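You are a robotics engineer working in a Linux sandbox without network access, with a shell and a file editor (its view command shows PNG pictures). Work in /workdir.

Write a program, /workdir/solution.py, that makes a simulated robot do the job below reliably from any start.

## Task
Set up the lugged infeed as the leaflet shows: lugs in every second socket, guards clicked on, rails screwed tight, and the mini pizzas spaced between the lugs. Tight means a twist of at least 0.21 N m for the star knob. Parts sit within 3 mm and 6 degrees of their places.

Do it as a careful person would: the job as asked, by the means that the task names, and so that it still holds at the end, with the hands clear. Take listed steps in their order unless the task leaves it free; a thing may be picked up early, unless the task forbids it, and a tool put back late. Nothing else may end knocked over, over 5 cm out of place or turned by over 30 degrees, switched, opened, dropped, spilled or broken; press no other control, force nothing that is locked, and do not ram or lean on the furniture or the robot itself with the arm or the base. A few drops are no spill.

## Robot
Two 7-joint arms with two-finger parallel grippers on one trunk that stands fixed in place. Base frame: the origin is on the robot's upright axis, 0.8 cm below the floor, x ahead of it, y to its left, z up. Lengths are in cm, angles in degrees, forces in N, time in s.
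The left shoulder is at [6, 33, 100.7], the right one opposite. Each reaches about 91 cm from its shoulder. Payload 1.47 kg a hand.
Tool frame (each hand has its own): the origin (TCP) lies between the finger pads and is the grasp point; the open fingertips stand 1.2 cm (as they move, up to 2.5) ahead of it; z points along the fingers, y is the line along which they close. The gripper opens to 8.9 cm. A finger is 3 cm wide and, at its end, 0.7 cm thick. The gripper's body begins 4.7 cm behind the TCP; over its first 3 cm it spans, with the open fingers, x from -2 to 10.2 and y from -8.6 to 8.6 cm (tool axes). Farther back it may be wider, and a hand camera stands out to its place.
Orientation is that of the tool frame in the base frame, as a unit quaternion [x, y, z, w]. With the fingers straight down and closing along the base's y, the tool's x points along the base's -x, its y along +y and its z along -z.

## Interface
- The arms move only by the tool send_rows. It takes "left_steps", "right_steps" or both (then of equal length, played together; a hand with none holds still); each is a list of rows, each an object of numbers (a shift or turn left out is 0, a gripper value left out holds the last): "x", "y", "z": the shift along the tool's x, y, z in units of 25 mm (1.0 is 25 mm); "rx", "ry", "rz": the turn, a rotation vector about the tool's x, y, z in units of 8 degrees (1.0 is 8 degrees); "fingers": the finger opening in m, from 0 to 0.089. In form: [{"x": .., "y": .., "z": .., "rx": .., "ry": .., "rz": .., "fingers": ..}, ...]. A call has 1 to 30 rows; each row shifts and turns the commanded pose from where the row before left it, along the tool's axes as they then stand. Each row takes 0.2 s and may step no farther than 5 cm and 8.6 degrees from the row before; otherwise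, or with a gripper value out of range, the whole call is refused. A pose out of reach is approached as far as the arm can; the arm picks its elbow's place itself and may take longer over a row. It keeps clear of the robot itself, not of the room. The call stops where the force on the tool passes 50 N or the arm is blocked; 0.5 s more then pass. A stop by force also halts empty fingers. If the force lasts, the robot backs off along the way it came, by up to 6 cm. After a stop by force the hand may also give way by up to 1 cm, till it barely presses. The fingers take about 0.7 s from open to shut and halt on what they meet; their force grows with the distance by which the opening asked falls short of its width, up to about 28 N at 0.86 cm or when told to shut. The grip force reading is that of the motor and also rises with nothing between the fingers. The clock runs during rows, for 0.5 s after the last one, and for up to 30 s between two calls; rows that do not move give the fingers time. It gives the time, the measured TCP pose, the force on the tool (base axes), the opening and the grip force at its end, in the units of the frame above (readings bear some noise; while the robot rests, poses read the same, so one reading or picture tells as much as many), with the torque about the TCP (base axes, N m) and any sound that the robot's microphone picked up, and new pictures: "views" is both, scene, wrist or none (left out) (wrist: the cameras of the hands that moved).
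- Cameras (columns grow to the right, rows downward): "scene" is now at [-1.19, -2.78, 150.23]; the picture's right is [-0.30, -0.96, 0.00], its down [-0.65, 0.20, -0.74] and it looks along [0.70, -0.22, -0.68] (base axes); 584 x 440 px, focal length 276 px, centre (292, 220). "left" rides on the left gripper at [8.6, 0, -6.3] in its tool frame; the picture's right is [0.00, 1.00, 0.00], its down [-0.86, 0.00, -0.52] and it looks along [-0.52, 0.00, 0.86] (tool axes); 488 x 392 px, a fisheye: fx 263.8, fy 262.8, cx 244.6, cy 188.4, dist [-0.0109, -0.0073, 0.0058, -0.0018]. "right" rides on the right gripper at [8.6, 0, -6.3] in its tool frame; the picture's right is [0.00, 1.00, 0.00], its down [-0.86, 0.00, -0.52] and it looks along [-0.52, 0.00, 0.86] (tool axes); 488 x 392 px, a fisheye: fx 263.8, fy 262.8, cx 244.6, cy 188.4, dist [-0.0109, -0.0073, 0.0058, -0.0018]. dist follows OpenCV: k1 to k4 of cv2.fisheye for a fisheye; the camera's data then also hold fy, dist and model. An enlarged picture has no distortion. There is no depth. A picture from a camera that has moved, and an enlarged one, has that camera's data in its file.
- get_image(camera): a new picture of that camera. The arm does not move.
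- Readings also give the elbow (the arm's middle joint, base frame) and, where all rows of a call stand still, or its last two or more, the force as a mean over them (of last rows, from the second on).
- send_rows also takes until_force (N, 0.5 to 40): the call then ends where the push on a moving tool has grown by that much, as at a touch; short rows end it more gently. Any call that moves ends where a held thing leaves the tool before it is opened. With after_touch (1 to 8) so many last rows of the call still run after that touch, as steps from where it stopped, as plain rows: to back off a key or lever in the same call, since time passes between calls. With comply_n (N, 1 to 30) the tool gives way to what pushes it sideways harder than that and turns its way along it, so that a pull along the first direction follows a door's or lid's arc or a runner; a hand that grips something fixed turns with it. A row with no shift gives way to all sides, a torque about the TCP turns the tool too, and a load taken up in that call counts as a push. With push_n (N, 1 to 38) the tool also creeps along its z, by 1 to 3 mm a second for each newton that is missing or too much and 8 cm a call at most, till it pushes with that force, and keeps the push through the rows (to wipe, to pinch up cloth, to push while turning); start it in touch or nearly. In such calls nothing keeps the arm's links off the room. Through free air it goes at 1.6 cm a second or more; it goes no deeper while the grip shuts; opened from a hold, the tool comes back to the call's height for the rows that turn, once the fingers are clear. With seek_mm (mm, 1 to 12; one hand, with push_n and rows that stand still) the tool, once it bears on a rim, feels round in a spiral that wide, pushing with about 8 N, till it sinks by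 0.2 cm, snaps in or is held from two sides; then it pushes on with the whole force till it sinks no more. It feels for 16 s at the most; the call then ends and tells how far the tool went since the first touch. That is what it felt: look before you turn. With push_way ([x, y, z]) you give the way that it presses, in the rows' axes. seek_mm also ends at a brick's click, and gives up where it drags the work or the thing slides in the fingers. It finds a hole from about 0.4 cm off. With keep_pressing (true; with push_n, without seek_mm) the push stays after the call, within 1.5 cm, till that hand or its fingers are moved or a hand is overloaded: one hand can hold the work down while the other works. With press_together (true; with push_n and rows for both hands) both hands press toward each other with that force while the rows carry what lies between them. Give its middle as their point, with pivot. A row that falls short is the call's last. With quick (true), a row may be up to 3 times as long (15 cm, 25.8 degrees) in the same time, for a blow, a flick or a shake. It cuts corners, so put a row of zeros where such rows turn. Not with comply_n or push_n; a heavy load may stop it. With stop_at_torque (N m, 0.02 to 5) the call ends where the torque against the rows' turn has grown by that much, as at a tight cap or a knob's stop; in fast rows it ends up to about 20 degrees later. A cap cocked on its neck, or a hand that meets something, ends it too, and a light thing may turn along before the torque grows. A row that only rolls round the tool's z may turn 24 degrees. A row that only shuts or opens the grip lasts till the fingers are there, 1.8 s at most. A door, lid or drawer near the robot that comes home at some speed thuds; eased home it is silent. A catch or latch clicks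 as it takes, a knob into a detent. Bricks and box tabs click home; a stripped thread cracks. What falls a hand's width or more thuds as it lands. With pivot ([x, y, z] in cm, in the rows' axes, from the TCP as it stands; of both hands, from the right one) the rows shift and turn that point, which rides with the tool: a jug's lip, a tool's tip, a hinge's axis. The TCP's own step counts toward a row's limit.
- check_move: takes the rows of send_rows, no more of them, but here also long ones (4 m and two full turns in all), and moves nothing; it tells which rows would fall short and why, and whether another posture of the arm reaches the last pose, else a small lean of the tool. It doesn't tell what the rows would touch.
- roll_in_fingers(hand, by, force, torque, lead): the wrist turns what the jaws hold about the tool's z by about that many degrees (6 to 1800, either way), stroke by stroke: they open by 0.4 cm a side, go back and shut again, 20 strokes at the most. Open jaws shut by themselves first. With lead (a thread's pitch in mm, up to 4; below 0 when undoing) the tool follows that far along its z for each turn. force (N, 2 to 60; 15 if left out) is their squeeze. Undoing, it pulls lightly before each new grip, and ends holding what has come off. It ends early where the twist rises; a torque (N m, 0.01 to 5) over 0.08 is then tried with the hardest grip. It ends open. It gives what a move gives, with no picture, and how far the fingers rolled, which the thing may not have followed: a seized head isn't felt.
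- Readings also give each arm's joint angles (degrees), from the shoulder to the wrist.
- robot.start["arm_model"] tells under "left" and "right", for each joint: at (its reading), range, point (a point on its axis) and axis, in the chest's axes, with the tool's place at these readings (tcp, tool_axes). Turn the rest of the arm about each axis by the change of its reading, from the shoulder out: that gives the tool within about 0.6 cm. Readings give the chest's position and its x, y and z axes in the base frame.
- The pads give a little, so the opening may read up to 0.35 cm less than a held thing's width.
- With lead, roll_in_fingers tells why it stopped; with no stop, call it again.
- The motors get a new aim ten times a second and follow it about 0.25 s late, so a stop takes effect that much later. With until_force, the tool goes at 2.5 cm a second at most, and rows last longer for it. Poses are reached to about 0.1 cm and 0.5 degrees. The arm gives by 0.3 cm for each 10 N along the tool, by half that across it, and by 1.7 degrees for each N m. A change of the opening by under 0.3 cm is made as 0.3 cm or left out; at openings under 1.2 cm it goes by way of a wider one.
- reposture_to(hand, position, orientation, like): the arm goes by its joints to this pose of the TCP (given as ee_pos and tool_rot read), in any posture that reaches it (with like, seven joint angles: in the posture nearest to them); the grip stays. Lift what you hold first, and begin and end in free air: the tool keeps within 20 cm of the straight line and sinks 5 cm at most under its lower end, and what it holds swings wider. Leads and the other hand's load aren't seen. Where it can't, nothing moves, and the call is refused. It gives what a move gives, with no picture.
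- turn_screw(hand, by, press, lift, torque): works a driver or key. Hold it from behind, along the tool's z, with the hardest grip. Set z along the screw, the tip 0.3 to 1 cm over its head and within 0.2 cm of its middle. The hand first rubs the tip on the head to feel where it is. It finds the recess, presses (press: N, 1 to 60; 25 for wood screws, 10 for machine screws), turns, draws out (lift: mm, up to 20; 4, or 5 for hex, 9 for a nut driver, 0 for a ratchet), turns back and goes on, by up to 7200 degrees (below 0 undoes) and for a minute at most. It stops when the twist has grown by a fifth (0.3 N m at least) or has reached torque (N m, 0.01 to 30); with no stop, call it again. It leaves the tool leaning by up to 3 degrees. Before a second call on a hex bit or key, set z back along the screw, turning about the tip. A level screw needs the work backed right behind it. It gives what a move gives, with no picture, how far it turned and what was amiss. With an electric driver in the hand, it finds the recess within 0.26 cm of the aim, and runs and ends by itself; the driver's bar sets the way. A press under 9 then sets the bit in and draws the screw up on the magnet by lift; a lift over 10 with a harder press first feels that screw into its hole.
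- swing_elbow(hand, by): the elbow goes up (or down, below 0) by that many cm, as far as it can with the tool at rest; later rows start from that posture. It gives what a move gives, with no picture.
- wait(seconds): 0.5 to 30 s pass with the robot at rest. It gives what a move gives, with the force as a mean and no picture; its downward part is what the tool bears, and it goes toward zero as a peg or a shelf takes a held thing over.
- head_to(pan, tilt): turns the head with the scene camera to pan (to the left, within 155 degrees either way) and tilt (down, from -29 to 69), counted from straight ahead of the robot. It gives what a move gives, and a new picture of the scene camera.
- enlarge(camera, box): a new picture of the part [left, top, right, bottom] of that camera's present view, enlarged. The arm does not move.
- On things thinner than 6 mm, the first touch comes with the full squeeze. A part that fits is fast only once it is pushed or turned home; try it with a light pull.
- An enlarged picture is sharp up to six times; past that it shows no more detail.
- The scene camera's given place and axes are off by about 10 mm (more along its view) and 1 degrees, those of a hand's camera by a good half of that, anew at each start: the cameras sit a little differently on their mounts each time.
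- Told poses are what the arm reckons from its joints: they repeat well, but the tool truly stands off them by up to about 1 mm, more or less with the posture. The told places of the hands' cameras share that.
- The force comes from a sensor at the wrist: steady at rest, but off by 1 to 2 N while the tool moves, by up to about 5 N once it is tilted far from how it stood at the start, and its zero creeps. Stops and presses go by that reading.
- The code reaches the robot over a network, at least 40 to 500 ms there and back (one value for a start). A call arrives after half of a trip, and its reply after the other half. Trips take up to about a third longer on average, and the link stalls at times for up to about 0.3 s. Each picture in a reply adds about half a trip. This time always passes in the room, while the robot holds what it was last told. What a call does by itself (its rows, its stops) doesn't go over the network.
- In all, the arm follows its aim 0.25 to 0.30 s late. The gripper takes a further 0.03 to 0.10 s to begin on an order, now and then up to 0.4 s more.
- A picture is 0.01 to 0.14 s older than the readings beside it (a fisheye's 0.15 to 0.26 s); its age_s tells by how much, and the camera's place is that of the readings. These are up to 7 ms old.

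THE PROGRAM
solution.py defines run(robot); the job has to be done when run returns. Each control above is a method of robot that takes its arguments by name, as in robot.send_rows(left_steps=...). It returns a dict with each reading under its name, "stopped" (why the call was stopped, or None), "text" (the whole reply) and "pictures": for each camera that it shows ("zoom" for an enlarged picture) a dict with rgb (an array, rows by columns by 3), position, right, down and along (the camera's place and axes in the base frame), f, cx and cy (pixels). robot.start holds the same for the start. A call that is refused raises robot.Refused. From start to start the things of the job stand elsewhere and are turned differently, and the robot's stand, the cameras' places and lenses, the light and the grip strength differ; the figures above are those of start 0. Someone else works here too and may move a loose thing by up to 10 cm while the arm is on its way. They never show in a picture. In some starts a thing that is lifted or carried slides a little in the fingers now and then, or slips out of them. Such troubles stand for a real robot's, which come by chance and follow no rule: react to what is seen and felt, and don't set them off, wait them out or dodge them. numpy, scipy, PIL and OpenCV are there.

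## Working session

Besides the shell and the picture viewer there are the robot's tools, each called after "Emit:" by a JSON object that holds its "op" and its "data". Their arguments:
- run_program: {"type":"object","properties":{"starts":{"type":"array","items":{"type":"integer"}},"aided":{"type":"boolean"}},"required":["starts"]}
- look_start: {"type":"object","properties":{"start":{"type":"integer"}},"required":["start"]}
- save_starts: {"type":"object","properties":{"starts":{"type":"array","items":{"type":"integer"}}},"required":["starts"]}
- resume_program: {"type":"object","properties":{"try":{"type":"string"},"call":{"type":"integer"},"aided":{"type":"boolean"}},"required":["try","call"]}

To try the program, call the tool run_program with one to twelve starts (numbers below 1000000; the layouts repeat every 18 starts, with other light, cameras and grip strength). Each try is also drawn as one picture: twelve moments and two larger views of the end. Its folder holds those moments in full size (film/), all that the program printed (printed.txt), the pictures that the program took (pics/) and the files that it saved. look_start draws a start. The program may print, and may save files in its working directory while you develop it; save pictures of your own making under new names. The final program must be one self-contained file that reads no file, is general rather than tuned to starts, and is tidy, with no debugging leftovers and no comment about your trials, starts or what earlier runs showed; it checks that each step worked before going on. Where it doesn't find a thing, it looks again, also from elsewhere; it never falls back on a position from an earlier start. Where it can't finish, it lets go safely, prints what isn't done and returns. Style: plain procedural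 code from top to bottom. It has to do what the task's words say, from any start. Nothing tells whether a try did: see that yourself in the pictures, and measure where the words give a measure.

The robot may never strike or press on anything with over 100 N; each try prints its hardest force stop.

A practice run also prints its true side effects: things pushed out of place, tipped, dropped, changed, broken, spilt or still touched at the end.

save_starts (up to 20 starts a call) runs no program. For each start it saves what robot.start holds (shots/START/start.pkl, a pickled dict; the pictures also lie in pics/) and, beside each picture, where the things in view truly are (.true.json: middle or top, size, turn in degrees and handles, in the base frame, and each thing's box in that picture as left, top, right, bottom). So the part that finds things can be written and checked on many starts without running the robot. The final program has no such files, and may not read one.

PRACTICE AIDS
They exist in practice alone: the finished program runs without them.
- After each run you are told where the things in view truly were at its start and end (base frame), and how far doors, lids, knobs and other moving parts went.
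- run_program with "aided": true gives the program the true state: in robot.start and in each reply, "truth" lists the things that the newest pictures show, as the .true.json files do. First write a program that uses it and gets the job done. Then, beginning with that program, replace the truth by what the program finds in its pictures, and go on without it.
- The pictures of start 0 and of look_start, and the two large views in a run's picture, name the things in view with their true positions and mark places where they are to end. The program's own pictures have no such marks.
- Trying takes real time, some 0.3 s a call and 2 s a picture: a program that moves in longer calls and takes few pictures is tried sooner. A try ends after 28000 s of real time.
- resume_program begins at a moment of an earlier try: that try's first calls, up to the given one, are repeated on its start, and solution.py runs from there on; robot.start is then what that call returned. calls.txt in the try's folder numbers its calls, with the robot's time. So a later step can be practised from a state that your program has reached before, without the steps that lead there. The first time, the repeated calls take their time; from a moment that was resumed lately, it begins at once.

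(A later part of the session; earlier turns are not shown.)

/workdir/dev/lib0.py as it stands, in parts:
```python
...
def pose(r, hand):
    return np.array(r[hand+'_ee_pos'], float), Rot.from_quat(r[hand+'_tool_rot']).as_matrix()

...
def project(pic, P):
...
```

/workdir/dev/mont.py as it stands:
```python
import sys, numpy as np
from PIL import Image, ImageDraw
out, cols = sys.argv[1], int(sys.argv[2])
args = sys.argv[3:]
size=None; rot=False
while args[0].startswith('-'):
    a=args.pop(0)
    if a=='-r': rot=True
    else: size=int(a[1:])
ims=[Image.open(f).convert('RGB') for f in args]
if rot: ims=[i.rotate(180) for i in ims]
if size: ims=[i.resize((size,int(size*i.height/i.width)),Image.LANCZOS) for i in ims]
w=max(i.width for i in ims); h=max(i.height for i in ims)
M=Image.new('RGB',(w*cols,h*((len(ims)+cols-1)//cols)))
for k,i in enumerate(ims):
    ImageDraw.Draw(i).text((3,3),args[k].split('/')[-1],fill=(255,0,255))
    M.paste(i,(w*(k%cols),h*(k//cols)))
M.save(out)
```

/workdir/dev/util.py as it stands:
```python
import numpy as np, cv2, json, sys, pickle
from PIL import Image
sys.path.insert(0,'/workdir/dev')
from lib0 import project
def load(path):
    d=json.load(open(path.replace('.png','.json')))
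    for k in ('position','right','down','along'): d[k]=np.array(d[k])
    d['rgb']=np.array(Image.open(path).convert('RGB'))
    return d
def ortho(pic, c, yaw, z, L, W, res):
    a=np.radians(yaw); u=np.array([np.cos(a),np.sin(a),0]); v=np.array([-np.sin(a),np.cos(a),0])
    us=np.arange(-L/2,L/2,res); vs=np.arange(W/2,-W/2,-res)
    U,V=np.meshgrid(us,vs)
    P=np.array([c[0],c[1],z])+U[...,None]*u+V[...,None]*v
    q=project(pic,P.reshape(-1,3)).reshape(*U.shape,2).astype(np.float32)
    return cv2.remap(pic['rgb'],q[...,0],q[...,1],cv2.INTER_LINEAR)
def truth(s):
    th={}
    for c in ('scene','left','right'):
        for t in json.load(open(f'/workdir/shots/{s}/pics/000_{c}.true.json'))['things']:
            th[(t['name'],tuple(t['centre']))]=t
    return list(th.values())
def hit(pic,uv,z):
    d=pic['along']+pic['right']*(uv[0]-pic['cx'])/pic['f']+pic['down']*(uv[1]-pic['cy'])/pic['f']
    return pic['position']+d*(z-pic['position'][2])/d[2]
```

Emit:
{"op": "run_program", "data": {"starts": [0], "aided": true}}

```text
start 0: the program ran to its end; ended at 114 s after 59 calls; force stops 0; side effects: none; picture: runs/008_start0/film.png
truly, at the start (base frame, cm): pusher lug middle [61.8, 25.0, 77.7], turned -96.0 degrees; pusher lug middle [61.2, 20.0, 77.7], turned -96.0 degrees; pusher lug middle [66.2, 24.5, 77.7], turned -96.0 degrees; pusher lug middle [65.7, 19.5, 77.7], turned -96.0 degrees; pusher lug middle [70.7, 24.0, 77.7], turned -96.0 degrees; pusher lug middle [70.2, 19.0, 77.7], turned -96.0 degrees; guide rail middle [84.9, 6.4, 75.6], turned -88.0 degrees; guide rail middle [80.2, -40.2, 75.6], turned -96.0 degrees; pepperoni mini pizza middle [52.5, -55.2, 76.5], turned -105.0 degrees; spinach mini pizza middle [65.8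, -67.2, 76.5], turned -55.0 degrees; pepperoni mini pizza middle [50.3, -62.9, 76.5], turned -5.0 degrees; spinach mini pizza middle [60.2, -57.3, 76.5], turned 45.0 degrees; pepperoni mini pizza middle [67.9, -59.4, 76.5], turned 95.0 degrees; sprocket guard middle [53.6, 5.3, 75.8], turned -97.0 degrees; sprocket guard middle [50.5, -31.0, 75.8], turned -33.0 degrees; star knob middle [54.0, -18.4, 76.2], turned -90.0 degrees
truly, at the end (base frame, cm): pusher lug middle [61.8, 25.0, 77.7], turned -96.0 degrees; pusher lug middle [61.2, 20.0, 77.7], turned -96.0 degrees; pusher lug middle [66.2, 24.5, 77.7], turned -96.0 degrees; pusher lug middle [65.7, 19.5, 77.7], turned -96.0 degrees; pusher lug middle [70.7, 24.0, 77.7], turned -96.0 degrees; pusher lug middle [70.2, 19.0, 77.7], turned -96.0 degrees; guide rail middle [84.9, 6.4, 75.6], turned -88.0 degrees; guide rail middle [80.2, -40.2, 75.6], turned -96.0 degrees; pepperoni mini pizza middle [52.5, -55.2, 76.5], turned -105.0 degrees; spinach mini pizza middle [65.8, -67.2, 76.5], turned -55.0 degrees; pepperoni mini pizza middle [50.3, -62.9, 76.5], turned -5.0 degrees; spinach mini pizza middle [60.2, -57.3, 76.5], turned 45.0 degrees; pepperoni mini pizza middle [67.9, -59.4, 76.5], turned 95.0 degrees; sprocket guard middle [53.6, 5.3, 75.8], turned -97.0 degrees; sprocket guard middle [50.5, -31.0, 75.8], turned -33.0 degrees; star knob middle [54.0, -18.4, 76.2], turned -90.0 degrees
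 right [ 64. -25.  88.] err [ 0.07 -0.01  0.01] [-0.1 -0.  -0.1] None F [-0.4, -0.7, 0.2] J [ 30  16 -21 127   1   9  10] t 50.4
mv right [ 66. -10.  88.] err [-0.06  0.    0.08] [0.4 0.1 0.3] None F [-0.6, -0.6, 0.2] J [ 28  23  -6 114   8  13  -6] t 52.9
mv right [ 66. -25.  86.] err [-0.06 -0.02  0.03] [-0.5 -0.1 -0.1] None F [0.2, -0.1, 0.0] J [ 18  32 -13  91   8  57   3] t 55.5
mv right [ 62. -40.  84.] err [ 0.03  0.04 -0.04] [ 0.1  0.1 -0. ] None F [-0.7, 0.0, 0.9] J [ 56  35 -58 124 -21  20  87] t 59.3
mv right [ 62. -38.  84.] err [0.02 0.01 0.  ] [ 0.   0.  -0.1] None F [-0.2, -0.8, -0.2] J [ -44   27   31  115   42   39 -110] t 65.4
dict_keys(['stopped', 'text', '1.39 times; it has an f, cx and cy of its own', 'truth'])
real 32.53001880645752
mv right [ 76. -56.  88.] err [ 0.03  0.02 -0.05] [ 0.3 -0.1  0.1] None F [-0.4, -0.5, 0.3] J [-19  41  -1  84  22  28 -37] t 69.0
mv right [ 72. -62.  84.] err [ 0.02 -0.07 -0.06] [-0.2  0.1 -0. ] None F [0.1, -0.2, 0.2] J [ -9  56 -28  61  31  60  82] t 73.9
zoom {'position': array([ 66.65, -69.59,  89.52]), 'right': array([-0.8531,  0.4994, -0.151 ]), 'down': array([0.3326, 0.7436, 0.58  ]), 'along': array([ 0.402 ,  0.4446, -0.8005]), 'f': 1143.2, 'cx': 577.1, 'cy': 124.6, 'age_s': 0.213, 'rgb': (488, 488, 3)} 4.33 times; it has an f, cx and cy of its own
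mv right [ 45. -60. 100.] err [-0.03 -0.05 -0.01] [ 0.3 -0.1  0.1] None F [0.2, -0.1, -0.2] J [-12   0 -23 112   0  69 -35] t 78.7
mv left [68.  6. 88.] err [0.06 0.03 0.11] [-0.2  0.   0. ] None F [-0.3, -0.2, -0.1] J [21 48  5 62 -4 71 25] t 83.1
mv left [68.  6. 88.] err [ 0.01  0.05 -0.03] [-0.2  0.1  0.1] None F [-0.1, -0.3, 0.1] J [ 30  48 -11  62   9  71 110] t 86.8
mv left [68.  6. 88.] err [ 0.02 -0.04 -0.06] [ 0.3  0.  -0. ] None F [-0.4, -0.5, 0.1] J [   6   52   32   60  -26   74 -135] t 95.2
mv left [68.  6. 88.] err [0.02 0.   0.07] [ 0.2  0.  -0. ] None F [-0.1, -0.2, 0.1] J [ 13  49  19  61 -15  72 -60] t 98.7
mv left [66.  5. 88.] err [-0.04  0.    0.05] [-0.2 -0.  -0.1] None F [0.0, -0.1, 0.2] J [ 36  28 -10 105 -24  22  48] t 103.1
mv left [ 66. -10.  88.] err [ 0.01  0.01 -0.13] [ 0.2 -0.3  0.3] None F [0.0, -0.1, 0.2] J [ 36  41   1  85 -20  27  33] t 105.5
mv left [66.  5. 84.] err [ 0.   -0.05  0.05] [-0.1  0.2 -0.2] None F [-0.3, -0.2, 0.0] J [-25  47  50 109 -16  10 -39] t 108.5
mv left [64.  5. 84.] err [ 0.08  0.04 -0.06] [-0.2 -0.   0.1] None F [0.3, -0.2, 0.1] J [ 50  42 -19  86 -28  54 103] t 114.2
real 58.69857668876648
```

```bash
cd /workdir/runs/008_start0; head -12 printed.txt; ls pics | grep png | tr '\n' ' '; Z=(pics/*_zoom.png); python3 /workdir/dev/mont.py /workdir/pics/m.png 3 ${Z[@]:0:5} ${Z[16]}
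```

```text
mv left [ 45.  45. 105.] err [-0.07  0.04  0.05] [ 0.2 -0.2  0.2] None F [0.2, -0.3, -0.1] J [ -4 -14 -12 118  -3  76 -14] t 5.2
mv right [ 42. -15. 105.] err [-0.01  0.06  0.06] [-0.1  0.1  0.2] None F [-0.7, -0.5, 0.7] J [  4 -42  32 149 -20  38  62] t 12.7
grip 8.9 8.88 0.0 [-0.9, -0.6, 0.6] [41.99, -14.97, 105.06] None
grip 5.4 5.4 0.1 [-1.0, -0.5, 0.5] [41.99, -14.96, 105.05] None
grip 2.5 2.49 0.0 [-0.9, -0.5, 0.7] [41.99, -14.96, 105.06] None
grip 0.0 0.0 22.3 [-0.8, -0.5, 0.6] [41.99, -14.96, 105.06] None
mv right [ 42. -15. 105.] err [0.03 0.08 0.06] [ 0.1 -0.   0.1] None F [-1.1, -0.6, 0.6] J [ 22 -36  16 148 -38  44 -14] t 22.2
grip 8.9 8.88 0.0 [-1.1, -0.6, 0.6] [42.03, -14.93, 105.06] None
real 11.777461290359497
mv right [ 64. -40.  88.] err [ 0.08 -0.02 -0.02] [ 0.  -0.3  0.2] None F [0.0, -0.2, 0.0] J [  4  27 -13  96   7  57 -12] t 28.1
mv right [ 64. -40.  88.] err [-0.01  0.   -0.03] [ 0.   0.3 -0.3] None F [0.1, -0.1, 0.1] J [ -8  27   2  96  -1  58 -96] t 31.7
mv right [ 64. -40.  88.] err [-0.04  0.02  0.07] [-0.1  0.1 -0.1] None F [0.1, 0.0, -0.1] J [ -18   27   13   96   -7   58 -172] t 35.1
000_left.png 000_right.png 000_scene.png 006_scene.png 008_zoom.png 010_zoom.png 012_zoom.png 014_zoom.png 017_zoom.png 021_zoom.png 023_zoom.png 026_zoom.png 030_zoom.png 033_zoom.png 035_zoom.png 037_zoom.png 040_zoom.png 043_zoom.png 046_zoom.png 048_zoom.png 051_right.png 052_zoom.png 056_zoom.png 058_zoom.png 062_zoom.png 065_zoom.png 067_zoom.png 070_zoom.png 072_zoom.png 075_zoom.png 
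```

View /workdir/pics/m.png

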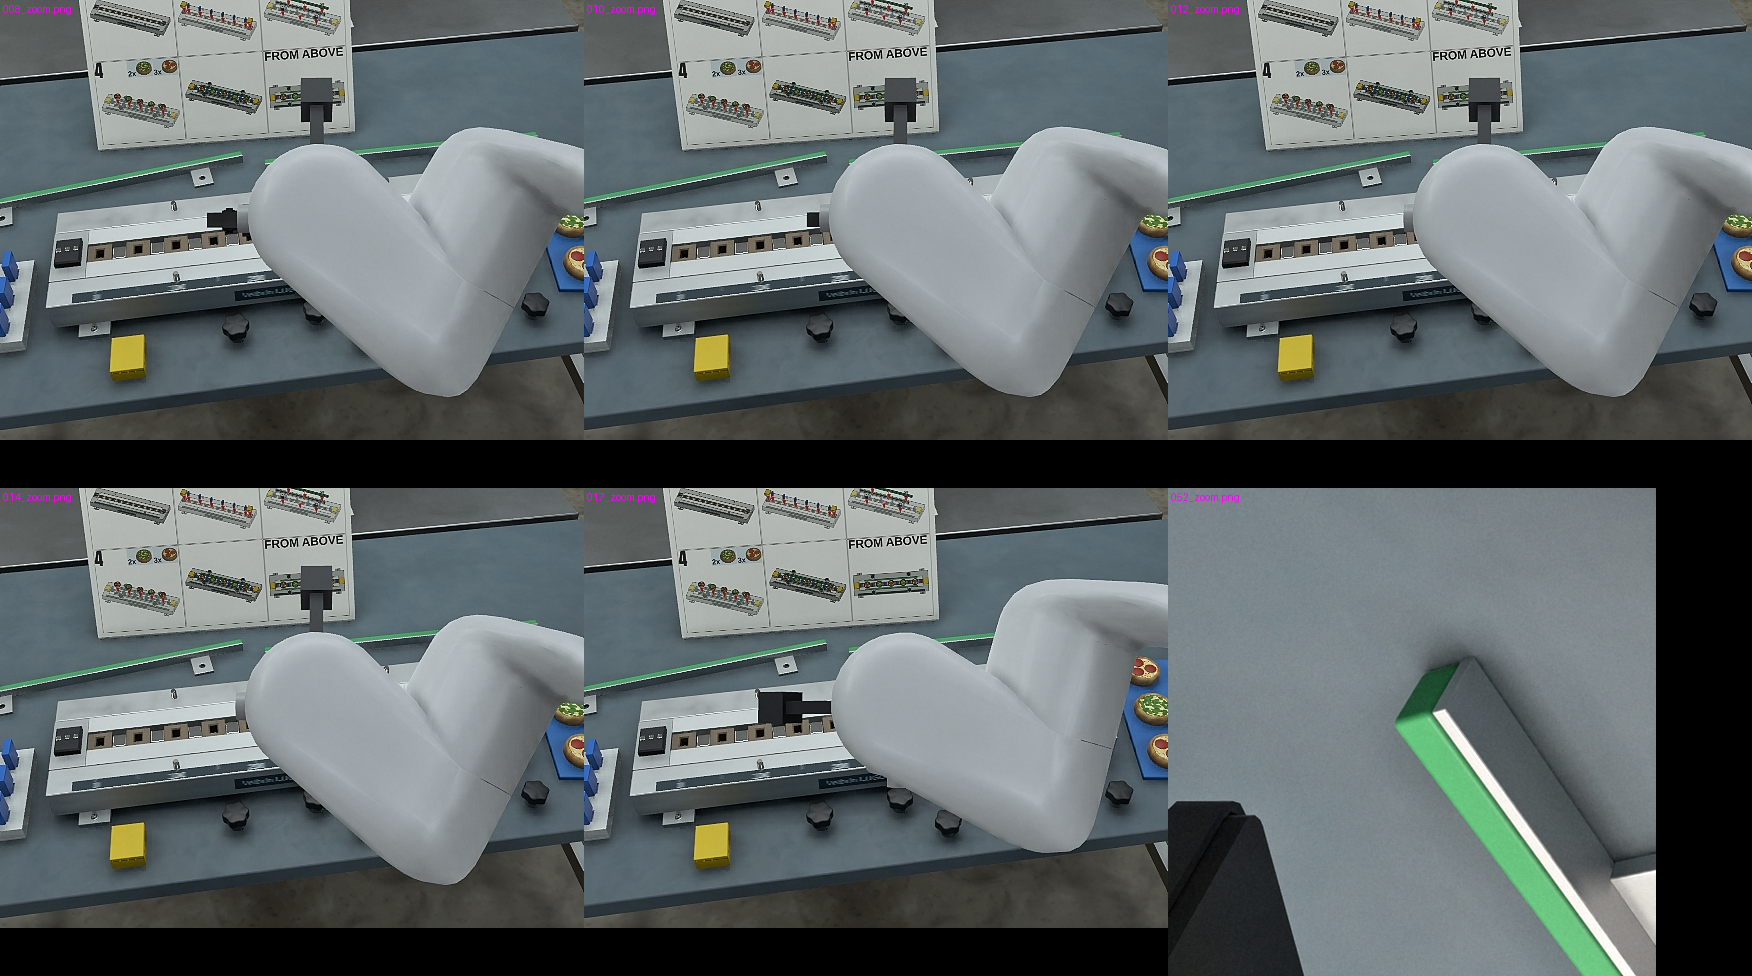

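```bash
cd /workdir/runs/008_start0; Z=(pics/*_zoom.png); python3 /workdir/dev/mont.py /workdir/pics/m.png 3 ${Z[5]} ${Z[6]} ${Z[9]} ${Z[10]} ${Z[15]} ${Z[21]}
```

```text
(no output)
```

View /workdir/pics/m.png

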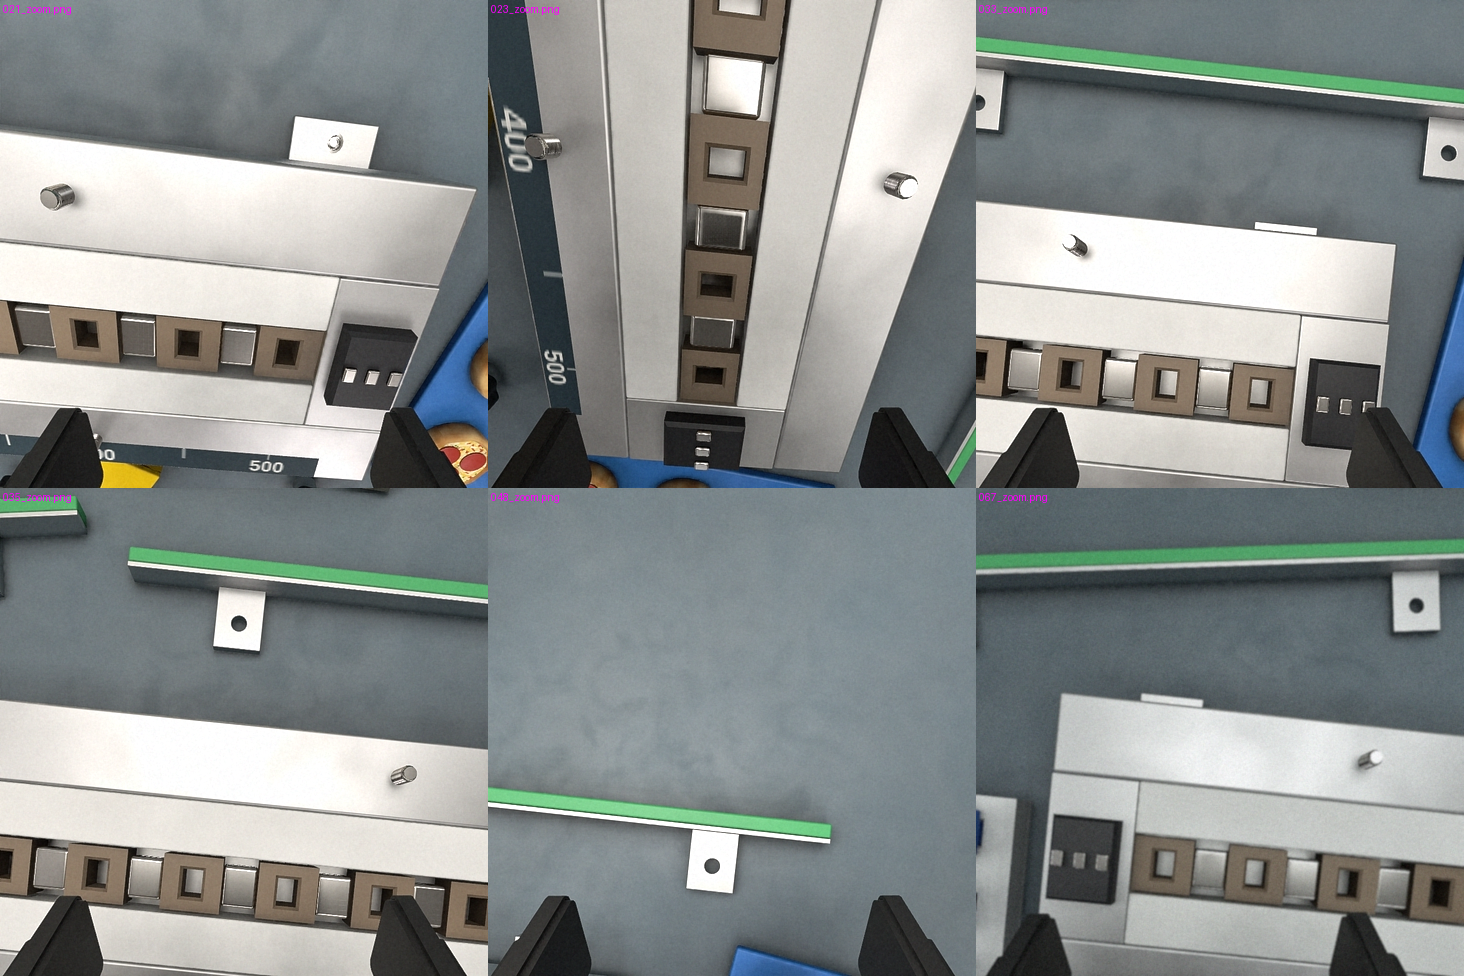

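```bash
cd /workdir; cat > dev/ba0.py <<'EOF'
import sys; sys.path.insert(0,'/workdir/dev')
from util import *
from lib0 import *
from scipy.optimize import least_squares
D='/workdir/runs/008_start0/'
V=[]
for n in [f'cal{k}' for k in range(10)]+[f'lcal{k}' for k in range(8)]:
    z,r,_=pickle.load(open(D+n+'.pkl','rb')); z['hand']='left' if n[0]=='l' else 'right'; z['n']=n
    p,R=pose(r,z['hand']); A=np.c_[z['right'],z['down'],z['along']]
    z['tp'],z['tR']=p,R
    V.append(z)
def cam(z,m):
    A=np.c_[z['right'],z['down'],z['along']]
    A=Rot.from_matrix(A).as_matrix()
    return z['position']+A@m[:3], A@Rot.from_rotvec(m[3:6],degrees=True).as_matrix()
def proj(z,m,P,off=(0,0)):
    c,A=cam(z,m); q=(P-c)@A
    return q[:,:2]/q[:,2:]*z['f']+[z['cx']+off[0],z['cy']+off[1]]
def W(b,P): return Rot.from_euler('z',b[3],degrees=True).apply(P)+b[:3]
def model(g):
    pitch,a,b,c,d=g; P=[];N=[]
    for k in range(-5,6):
        for (hu,hv,s) in((a,b,1),(c,d,-1)):
            for t in np.linspace(-.7,.7,5):
                for sg in(-1,1):
                    P.append([k*pitch+sg*hu,t*hv,0]);N.append([sg*s,0,0])
                    P.append([k*pitch+t*hu,sg*hv,0]);N.append([0,sg*s,0])
    return np.array(P),np.array(N,float)
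def edges(img,p,n,reach):
    s=np.arange(-reach-1,reach+1.01,.5)
    q=(p[:,None]+s[None,:,None]*n[:,None]).astype(np.float32)
    t=np.c_[-n[:,1],n[:,0]].astype(np.float32)
    pr=np.mean([cv2.remap(img,*(q+k*t[:,None]).transpose(2,0,1),cv2.INTER_LINEAR) for k in(-2,-1,0,1,2)],0)
    g=np.linalg.norm(pr[:,2:]-pr[:,:-2],axis=2); s=s[1:-1]
    g=cv2.GaussianBlur(g,(5,1),1)
    i=np.clip(g.argmax(1),1,len(s)-2); r=np.arange(len(p))
    a,b,c=g[r,i-1],g[r,i],g[r,i+1]
    d=s[i]+.5*np.clip((a-c)/(2*(a-2*b+c)-1e-9),-1,1)
    ok=(b>a)&(b>=c)&(b>3)&(p>4).all(1)&(p<483).all(1)
    return p+d[:,None]*n,ok
def brown(rgb):
    f=cv2.GaussianBlur(rgb.astype(np.float32),(0,0),1.2)+5
    x=np.log(f[...,0]/f[...,2]); return ((x>.17)&(x<.6)).astype(np.float32)
if __name__=='__main__':
    for z in V[:2]:
        A=np.c_[z['right'],z['down'],z['along']]; print(z['tR'].T@(z['position']-z['tp']), (z['tR'].T@A).round(4))
    a=hit(V[0],(288,353),78.8); s0=np.array([68.9,6.58,78.8]); print(a,np.linalg.norm(a-s0))
    bed=np.r_[(a+s0)/2,np.degrees(np.arctan2(*(a-s0)[1::-1]))]; g=np.array([5,1.5,1.45,.65,.95]); print(bed)
    P,N=model(g); obs=[]
    for z in V:
        b=bed.copy(); zz=dict(z,rgb=brown(z['rgb'])); res=.05
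        o=ortho(zz,b,b[3],b[2],58,7,res); us=np.arange(-27,27,res); vs=np.arange(1.5,-1.5,-res)
        T=((abs((us+2.5)%5-2.5)<1.5)[None]&(abs(vs)<1.45)[:,None]).astype(np.float32)
        c=cv2.matchTemplate(o,T,cv2.TM_CCORR); j,i=np.unravel_index(c.argmax(),c.shape)
        b[:3]=W(b,[i*res-2,2-j*res,0]); m=np.zeros(6); img=z['rgb'].astype(np.float32)
        Bm=cv2.dilate(brown(z['rgb']),np.ones((5,5)))
        for reach in(6,5,3,2,1.5):
            p=proj(z,m,W(b,P)); T_=np.cross(N,[0,0,1]); t=proj(z,m,W(b,P+.01*T_))-p; t/=np.linalg.norm(t,axis=1)[:,None]; n=np.c_[-t[:,1],t[:,0]]
            e,ok=edges(img,np.clip(p,-1e3,1e3),n,reach)
            ok&=((W(b,P)-z['position'])@z['along']>1)
            ok[ok]&=Bm[p[ok,1].astype(int),p[ok,0].astype(int)]>0
            f=lambda m:np.r_[((proj(z,m,W(b,P[ok]))-e[ok])*n[ok]).sum(1),m[:3]/1,m[3:]/1]
            s=least_squares(f,m,loss='cauchy',f_scale=reach/4); m=s.x
        print(z['n'],ok.sum(),np.median(abs(s.fun)).round(2),m.round(2))
        obs.append((ok,e[ok],n[ok]))
    def f(x,free):
        P,_=model(x[16:21]); out=[]
        for k,(z,(ok,e,n)) in enumerate(zip(V,obs)):
            m=x[:6] if z['hand']=='right' else x[6:12]
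            d=x[23+3*k:26+3*k]
            out.append(((proj(z,m,W(x[12:16],P[ok])+d,x[21:23])-e)*n).sum(1))
        return np.r_[np.concatenate(out),x[23:]/free, x[21:23]*1e2]
    x=np.r_[np.zeros(12),bed,g,0,0,np.zeros(3*len(V))]
    s=least_squares(f,x,args=(.0001,)); 
    np.set_printoptions(suppress=True,precision=3,linewidth=150)
    print(s.x[:6],s.x[6:12],s.x[12:16],s.x[16:23],np.median(abs(s.fun)))
    s=least_squares(f,s.x,args=(.1,),loss='soft_l1',f_scale=.5); x=s.x
    print(x[:6],x[6:12],x[12:16],x[16:23],np.median(abs(s.fun))); print(x[23:].reshape(-1,3))
    np.save('/workdir/dev/ba0.npy',x)
EOF
time python3 dev/ba0.py
```

```text
[ 8.69857434 -0.03528285 -6.36792428] [[ 5.000e-04 -8.554e-01 -5.179e-01]
 [ 1.000e+00  3.000e-04  4.000e-04]
 [-2.000e-04 -5.179e-01  8.554e-01]]
[ 8.69021126e+00 -5.31944136e-03 -6.39021126e+00] [[ 3.000e-04 -8.559e-01 -5.171e-01]
 [ 1.000e+00 -4.000e-04  1.100e-03]
 [-1.200e-03 -5.171e-01  8.559e-01]]
[ 63.09390044 -42.25693276  78.8       ] 49.18085800314317
[ 65.99695022 -17.83846638  78.8        -96.77992698]
cal0 60 0.38 [ 1.11 -0.04  0.44  0.06 -3.12  0.23]
cal1 65 0.39 [ 0.19  0.18  0.13  0.22 -0.    0.39]
cal2 55 0.29 [-1.85  5.67  2.18 20.95  5.24  1.39]
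cal3 88 0.17 [-0.05  0.1  -0.26  0.77 -0.26  0.83]
cal4 75 0.45 [ 0.81  0.05  0.64 -0.04 -2.07 -0.16]
cal5 103 0.38 [ 0.04  0.08  0.07  0.06 -0.23 -0.31]
cal6 87 0.23 [ 0.11  0.2   0.07  0.08 -0.41  0.97]
cal7 126 0.46 [-0.16  0.08  0.05  0.16  0.29  0.78]
cal8 22 0.12 [0.09 0.08 0.85 0.05 0.12 0.43]
cal9 108 0.33 [ 0.16  0.43  0.21  0.92 -0.56  0.19]
lcal0 54 0.22 [-1.12  8.5   2.09 28.83  3.07  2.65]
lcal1 83 0.22 [-0.13  0.2  -0.69  0.87  0.01  0.56]
lcal2 55 0.28 [-0.26  6.09  1.54 20.47  0.12  3.38]
lcal3 70 0.22 [-0.09 -0.74 -0.12 -2.43 -0.25  0.87]
lcal4 68 0.39 [-2.05 -0.1   0.42  0.13  5.74 -0.07]
lcal5 115 0.38 [-0.03  0.8  -0.62  1.9   0.22  0.74]
lcal6 83 0.48 [-0.3   0.51  0.15  1.4   1.1  -0.68]
lcal7 41 0.45 [-0.2  -0.06 -0.36 -0.33  0.04 -2.13]
[ 0.323  0.705 -0.84   0.906 -0.173  0.048] [ 0.206 -0.31  -1.488 -0.273  0.976 -0.254] [ 65.777 -17.606  79.706 -96.391] [5.011 1.569 1.467 0.645 0.944 0.003 0.001] 1.2039576137209287
[ 0.326  0.715 -0.844  0.782 -0.147  0.163] [ 0.431  0.271 -1.545  1.916  0.208  0.118] [ 65.737 -17.621  79.727 -96.537] [ 5.008  1.559  1.48   0.657  0.973  0.    -0.   ] 0.5736801290399974
[[ 0.027 -0.06   0.106]
 [-0.093  0.037 -0.001]
 [ 0.352 -0.027  0.123]
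 [-0.149  0.117 -0.188]
 [ 0.057 -0.012  0.123]
 [-0.002  0.028 -0.054]
 [-0.079  0.06  -0.045]
 [ 0.057 -0.051 -0.016]
 [ 0.18   0.005  0.417]
 [ 0.047 -0.039 -0.08 ]
 [-0.053  0.248  0.092]
 [ 0.042 -0.132 -0.641]
 [-0.175 -0.022  0.283]
 [-0.177 -0.188 -0.014]
 [-0.071  0.018 -0.198]
 [ 0.503 -0.037 -0.053]
 [-0.019  0.412  0.742]
 [ 0.015  0.029 -0.005]]
real	0m10.500s
user	0m12.667s
sys	0m0.373s
```

```bash
cd /workdir; python3 -c "
import sys; sys.path.insert(0,'dev')
from ba0 import *
rows=[]
for k in (0,1,3,4,5,7,6,14):
    o=ortho(V[k],(66,-17.84),-96.4,79.0,66,5,.036).copy()
    for u in np.arange(-30,31,5): cv2.line(o,(int((u+33)/.036),0),(int((u+33)/.036),20),(255,0,0))
    cv2.line(o,(0,69),(40,69),(255,0,0)); o[-1]=0
    rows.append(o)
Image.fromarray(np.vstack(rows)).save('pics/m.png')
"
```

```text
(no output)
```

View /workdir/pics/m.png

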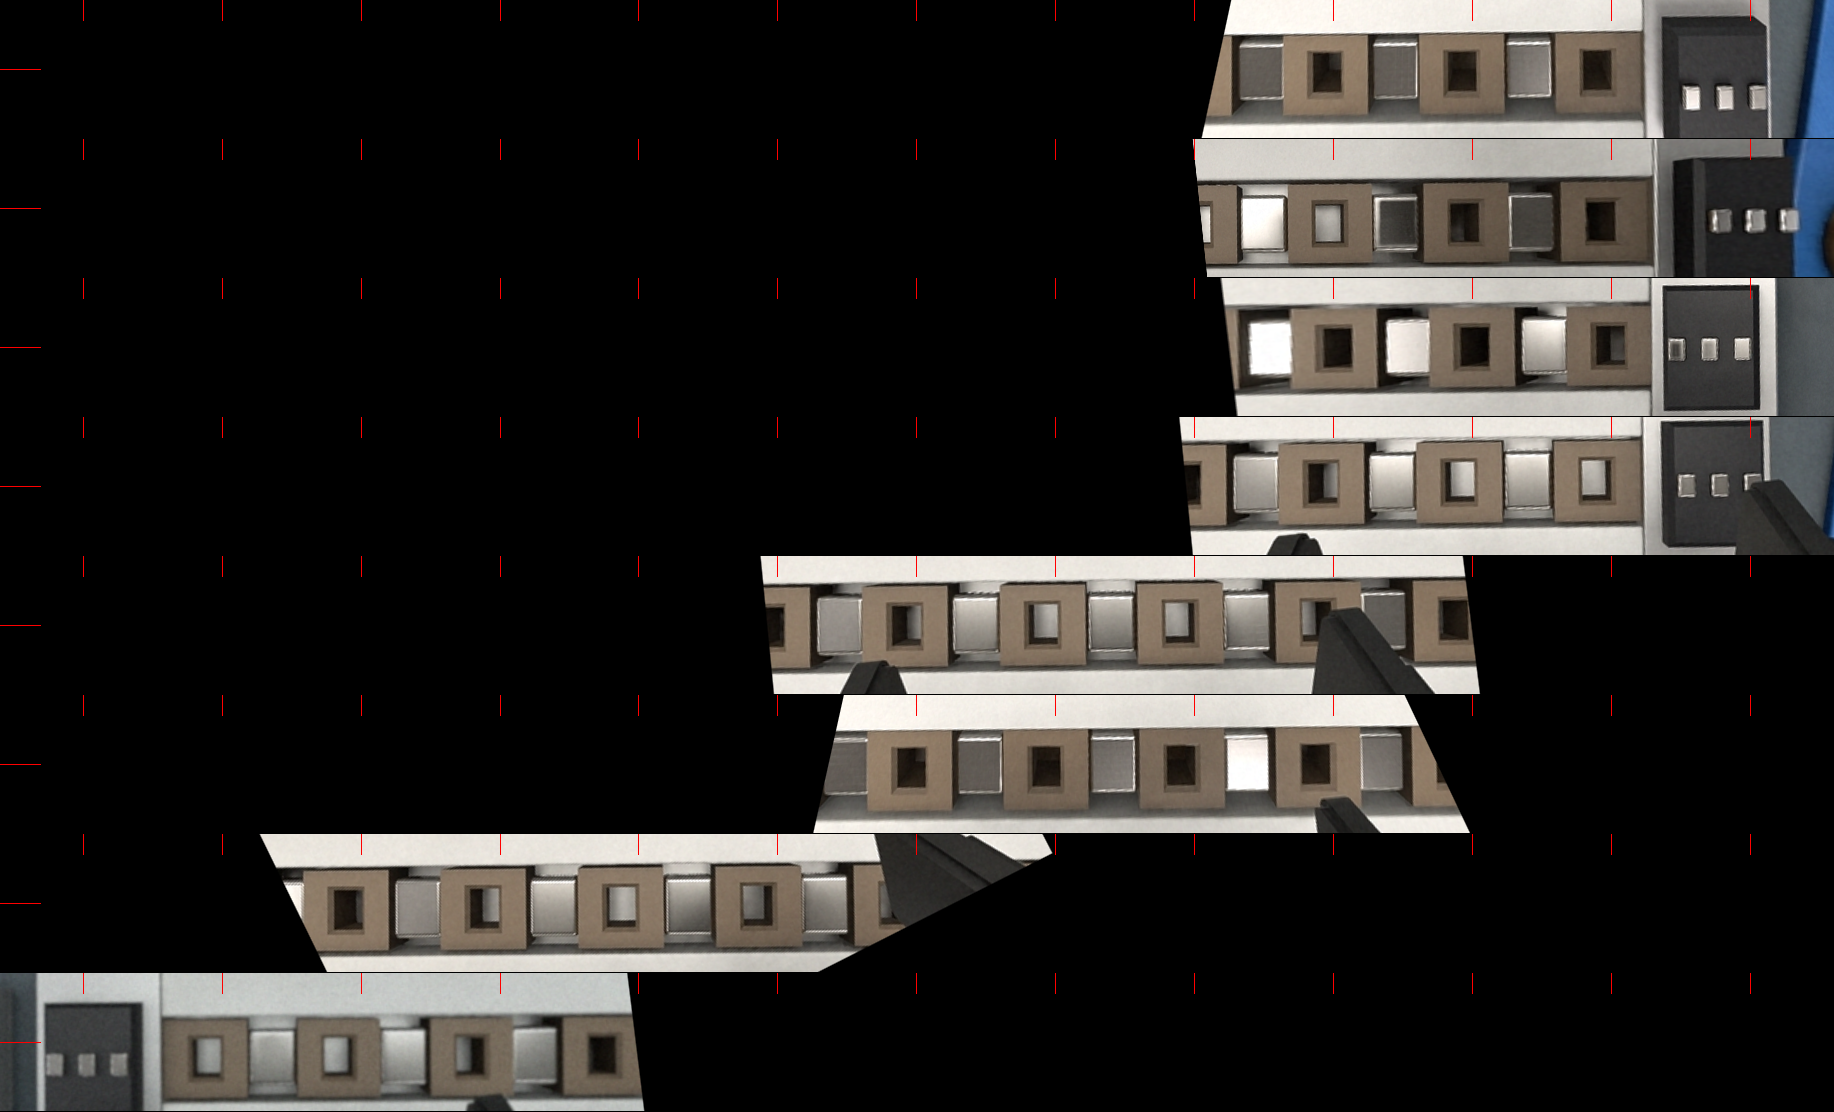

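```bash
cd /workdir; cat > dev/ba1.py <<'EOF'
import sys; sys.path.insert(0,'/workdir/dev')
from ba0 import *
from scipy import ndimage as ndi
def plan(z,m,b,us,vs):
    U,Vv=np.meshgrid(us,vs); P=W(b,np.c_[U.ravel(),Vv.ravel(),0*U.ravel()])
    c,A=cam(z,m); q=proj(z,m,P); q[(P-c)@A[:,2]<1]=-9
    q=q.reshape(*U.shape,2).astype(np.float32)
    return cv2.remap(z['rgb'].astype(np.float32),q[...,0],q[...,1],cv2.INTER_LINEAR)
def first_step(pr):
    """pr: profile (n,3) from inside of the face outward; index of first edge"""
    ref=pr[:4].mean(0); d=np.linalg.norm(pr-ref,axis=1)/np.linalg.norm(ref)
    k=np.argmax(d>.07)
    if k==0: return np.nan
    g=np.linalg.norm(ndi.gaussian_filter1d(pr,1,axis=0,order=1),axis=1)
    while k<len(g)-2 and g[k+1]>g[k]: k+=1
    while k>1 and g[k-1]>g[k]: k-=1
    if k>=len(g)-1: return np.nan
    return k+(g[k-1]-g[k+1])/(2*(g[k-1]-2*g[k]+g[k+1])-1e-9)
def sockets(z,m,b,res=.025):
    out={}
    for k in range(-5,6):
        s=np.arange(-3.2,3.201,res); o=plan(z,m,b,s+5*k,s)
        f=cv2.GaussianBlur(o,(0,0),1.5)+5; x=np.log(f[...,0]/f[...,2]); B=(x>.15)&(x<.6)
        if B.mean()<.08: continue
        B&=f[...,0]>.8*np.percentile(f[...,0][B],70)
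        t=np.arange(-1.7,1.701,res); T=((abs(t)<1.55)[None]&(abs(t)<1.45)[:,None])&~((abs(t)<.65)[None]&(abs(t)<.95)[:,None])
        c=cv2.matchTemplate(B.astype(np.float32),np.where(T,1,-.5).astype(np.float32),cv2.TM_CCORR)/T.sum()
        j,i=np.unravel_index(c.argmax(),c.shape)
        if c.max()<.55: continue
        j+=len(t)//2;i+=len(t)//2; E=[]
        for img,a,bb,mid,w in((o,j,i,44,20),(o.transpose(1,0,2),i,j,48,14)):
            line=img[a-w:a+w+1].mean(0); e=[]
            for sg in(-1,1):
                for d in(sg,-sg):
                    idx=bb+sg*mid+d*np.arange(-2,30); idx=idx[(idx>=0)&(idx<len(line))]
                    e.append(s[0]+res*(idx[0]+d*first_step(line[idx])))
            E.append(e)
        E=np.array(E); outer=(E[:,0]+E[:,2])/2; inner=(E[:,1]+E[:,3])/2
        if not np.all(abs(outer-inner)<.06): continue
        out[k]=(proj(z,m,W(b,np.r_[(inner+outer)/2+[5*k,0],0][None]))[0],outer-inner,E[:,2]-E[:,0],E[:,3]-E[:,1])
    return out
np.set_printoptions(suppress=True,precision=3,linewidth=150)
if __name__=='__main__':
  x=np.r_[np.zeros(12),66,-17.84,79,-96.4,5,0,0,np.zeros(3*len(V))]
  for it in range(2):
    O=[sockets(z,x[:6] if z['hand']=='right' else x[6:12],x[12:16]) for z in V]
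    print([list(o) for o in O]); A=np.array([np.r_[v[1:]] for o in O for v in o.values()]); print(A.mean(0),A.std(0))
    def f(x,free):
        out=[]
        for k,(z,o) in enumerate(zip(V,O)):
            if not o: continue
            m=x[:6] if z['hand']=='right' else x[6:12]
            P=np.array([[i*x[16],0,0] for i in o])
            out.append((proj(z,m,W(x[12:16],P)+x[19+3*k:22+3*k],x[17:19])-[v[0] for v in o.values()]).ravel()/.2)
        return np.r_[np.concatenate(out),x[19:]/free, x[17:19]*1e2,x[:12]/.5]
    for free in(.0001,.02):
        s=least_squares(f,x,args=(free,)); x=s.x; n=2*sum(map(len,O))
        print(x[:6],x[6:12],x[12:17],np.sqrt(np.mean(s.fun[:n]**2))*.2); 
    print(np.sqrt(np.diag(np.linalg.inv(s.jac.T@s.jac)))[:17])
  print(x[19:].reshape(-1,3).T); np.save('/workdir/dev/ba1.npy',x)
EOF
time python3 dev/ba1.py
```

```text
[[], [], [3, 4, 5], [3, 4, 5], [3, 4, 5], [0, 1], [-4, -3, -2, -1], [0, 1, 2], [5], [0, 1, 2, 3, 4], [], [], [-3], [-4], [-5, -3], [], [-3], []]
[ 0.007 -0.001  3.064  2.868  1.315  1.721] [0.02  0.02  0.049 0.047 0.038 0.034]
[ 0.16   0.684 -0.817  0.811  0.37   0.281] [ 0.866 -0.637 -1.395 -1.49  -0.88   0.431] [ 65.676 -17.603  79.596 -96.126   5.006] 0.43711374634864114
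[ 0.229  0.694 -0.772  0.868  0.164  0.356] [ 0.627 -0.333 -1.428 -0.443 -0.179  0.253] [ 65.701 -17.608  79.589 -96.181   5.004] 0.14720935856874792
[0.029 0.024 0.026 0.069 0.088 0.035 0.098 0.119 0.042 0.383 0.278 0.077 0.011 0.009 0.025 0.027 0.002]
[[], [3], [3, 4, 5], [3, 4, 5], [3, 4, 5], [0, 1, 2], [-4, -3, -2, -1], [0, 1, 2], [5], [0, 1, 2, 3, 4], [], [], [-4, -3], [-4, -3], [-5, -4, -3], [-2, -1, 0], [-4, -3, -2], [-5]]
[ 0.008 -0.     3.114  2.912  1.341  1.752] [0.025 0.019 0.035 0.027 0.032 0.021]
[ 0.13   0.68  -0.779  0.844  0.471  0.369] [ 0.411 -0.274 -1.449 -0.262  0.461  0.289] [ 65.712 -17.612  79.576 -96.21    5.003] 0.5432483992003918
[ 0.22   0.678 -0.759  0.855  0.184  0.375] [ 0.405 -0.203 -1.413 -0.018  0.454  0.25 ] [ 65.725 -17.61   79.569 -96.214   5.003] 0.1484339469451876
[0.028 0.024 0.023 0.068 0.085 0.027 0.038 0.054 0.026 0.17  0.114 0.043 0.007 0.006 0.022 0.018 0.002]
[[ 0.     0.025 -0.013 -0.033  0.037 -0.035 -0.03  -0.014  0.009 -0.009  0.    -0.    -0.007  0.017 -0.005  0.046 -0.008  0.019]
 [-0.    -0.006 -0.009 -0.002  0.004  0.007  0.056 -0.05   0.002  0.014 -0.     0.    -0.002  0.005 -0.021  0.026  0.006 -0.028]
 [-0.     0.     0.01  -0.036 -0.     0.003  0.006  0.022  0.    -0.001 -0.     0.    -0.009  0.024  0.01   0.001 -0.032  0.002]]
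real	0m5.537s
user	0m8.384s
sys	0m0.331s
```

```bash
cd /workdir; python3 -c "
import sys; sys.path.insert(0,'dev')
from ba1 import *
x=np.load('dev/ba1.npy'); ims=[]
for f,m,z in(('runs/003_start0/pics/012_right.png',x[:6],V[0]),('runs/003_start0/pics/019_left.png',x[6:12],V[10])):
    p=load(f); A0=np.c_[z['right'],z['down'],z['along']]
    p['position']=z['tR'].T@(z['position']-z['tp']); print(p['position']); A=z['tR'].T@A0; p['right'],p['down'],p['along']=A.T
    im=cv2.resize(p['rgb'],None,fx=3,fy=3,interpolation=cv2.INTER_CUBIC); im=(255*(im/255.)**.6).astype(np.uint8)
    for mm,col in((m*0,(255,0,0)),(m,(0,255,0))):
        c,A=cam(p,mm); q=dict(p,position=c,right=A[:,0],down=A[:,1],along=A[:,2])
        for sg in(-1,1):
            u=project(q,np.array([[1.5,sg*4.44,-2],[1.5,sg*4.44,1.2],[-1.5,sg*4.44,1.2],[-1.5,sg*4.44,-2]]))*3+1
            cv2.polylines(im,[u.astype(np.int32)],False,col)
    ims.append(im[600:1100])
Image.fromarray(np.vstack(ims)).save('pics/m.png')
"
```

```text
[ 8.699 -0.035 -6.368]
[ 8.49   0.135 -6.27 ]
```

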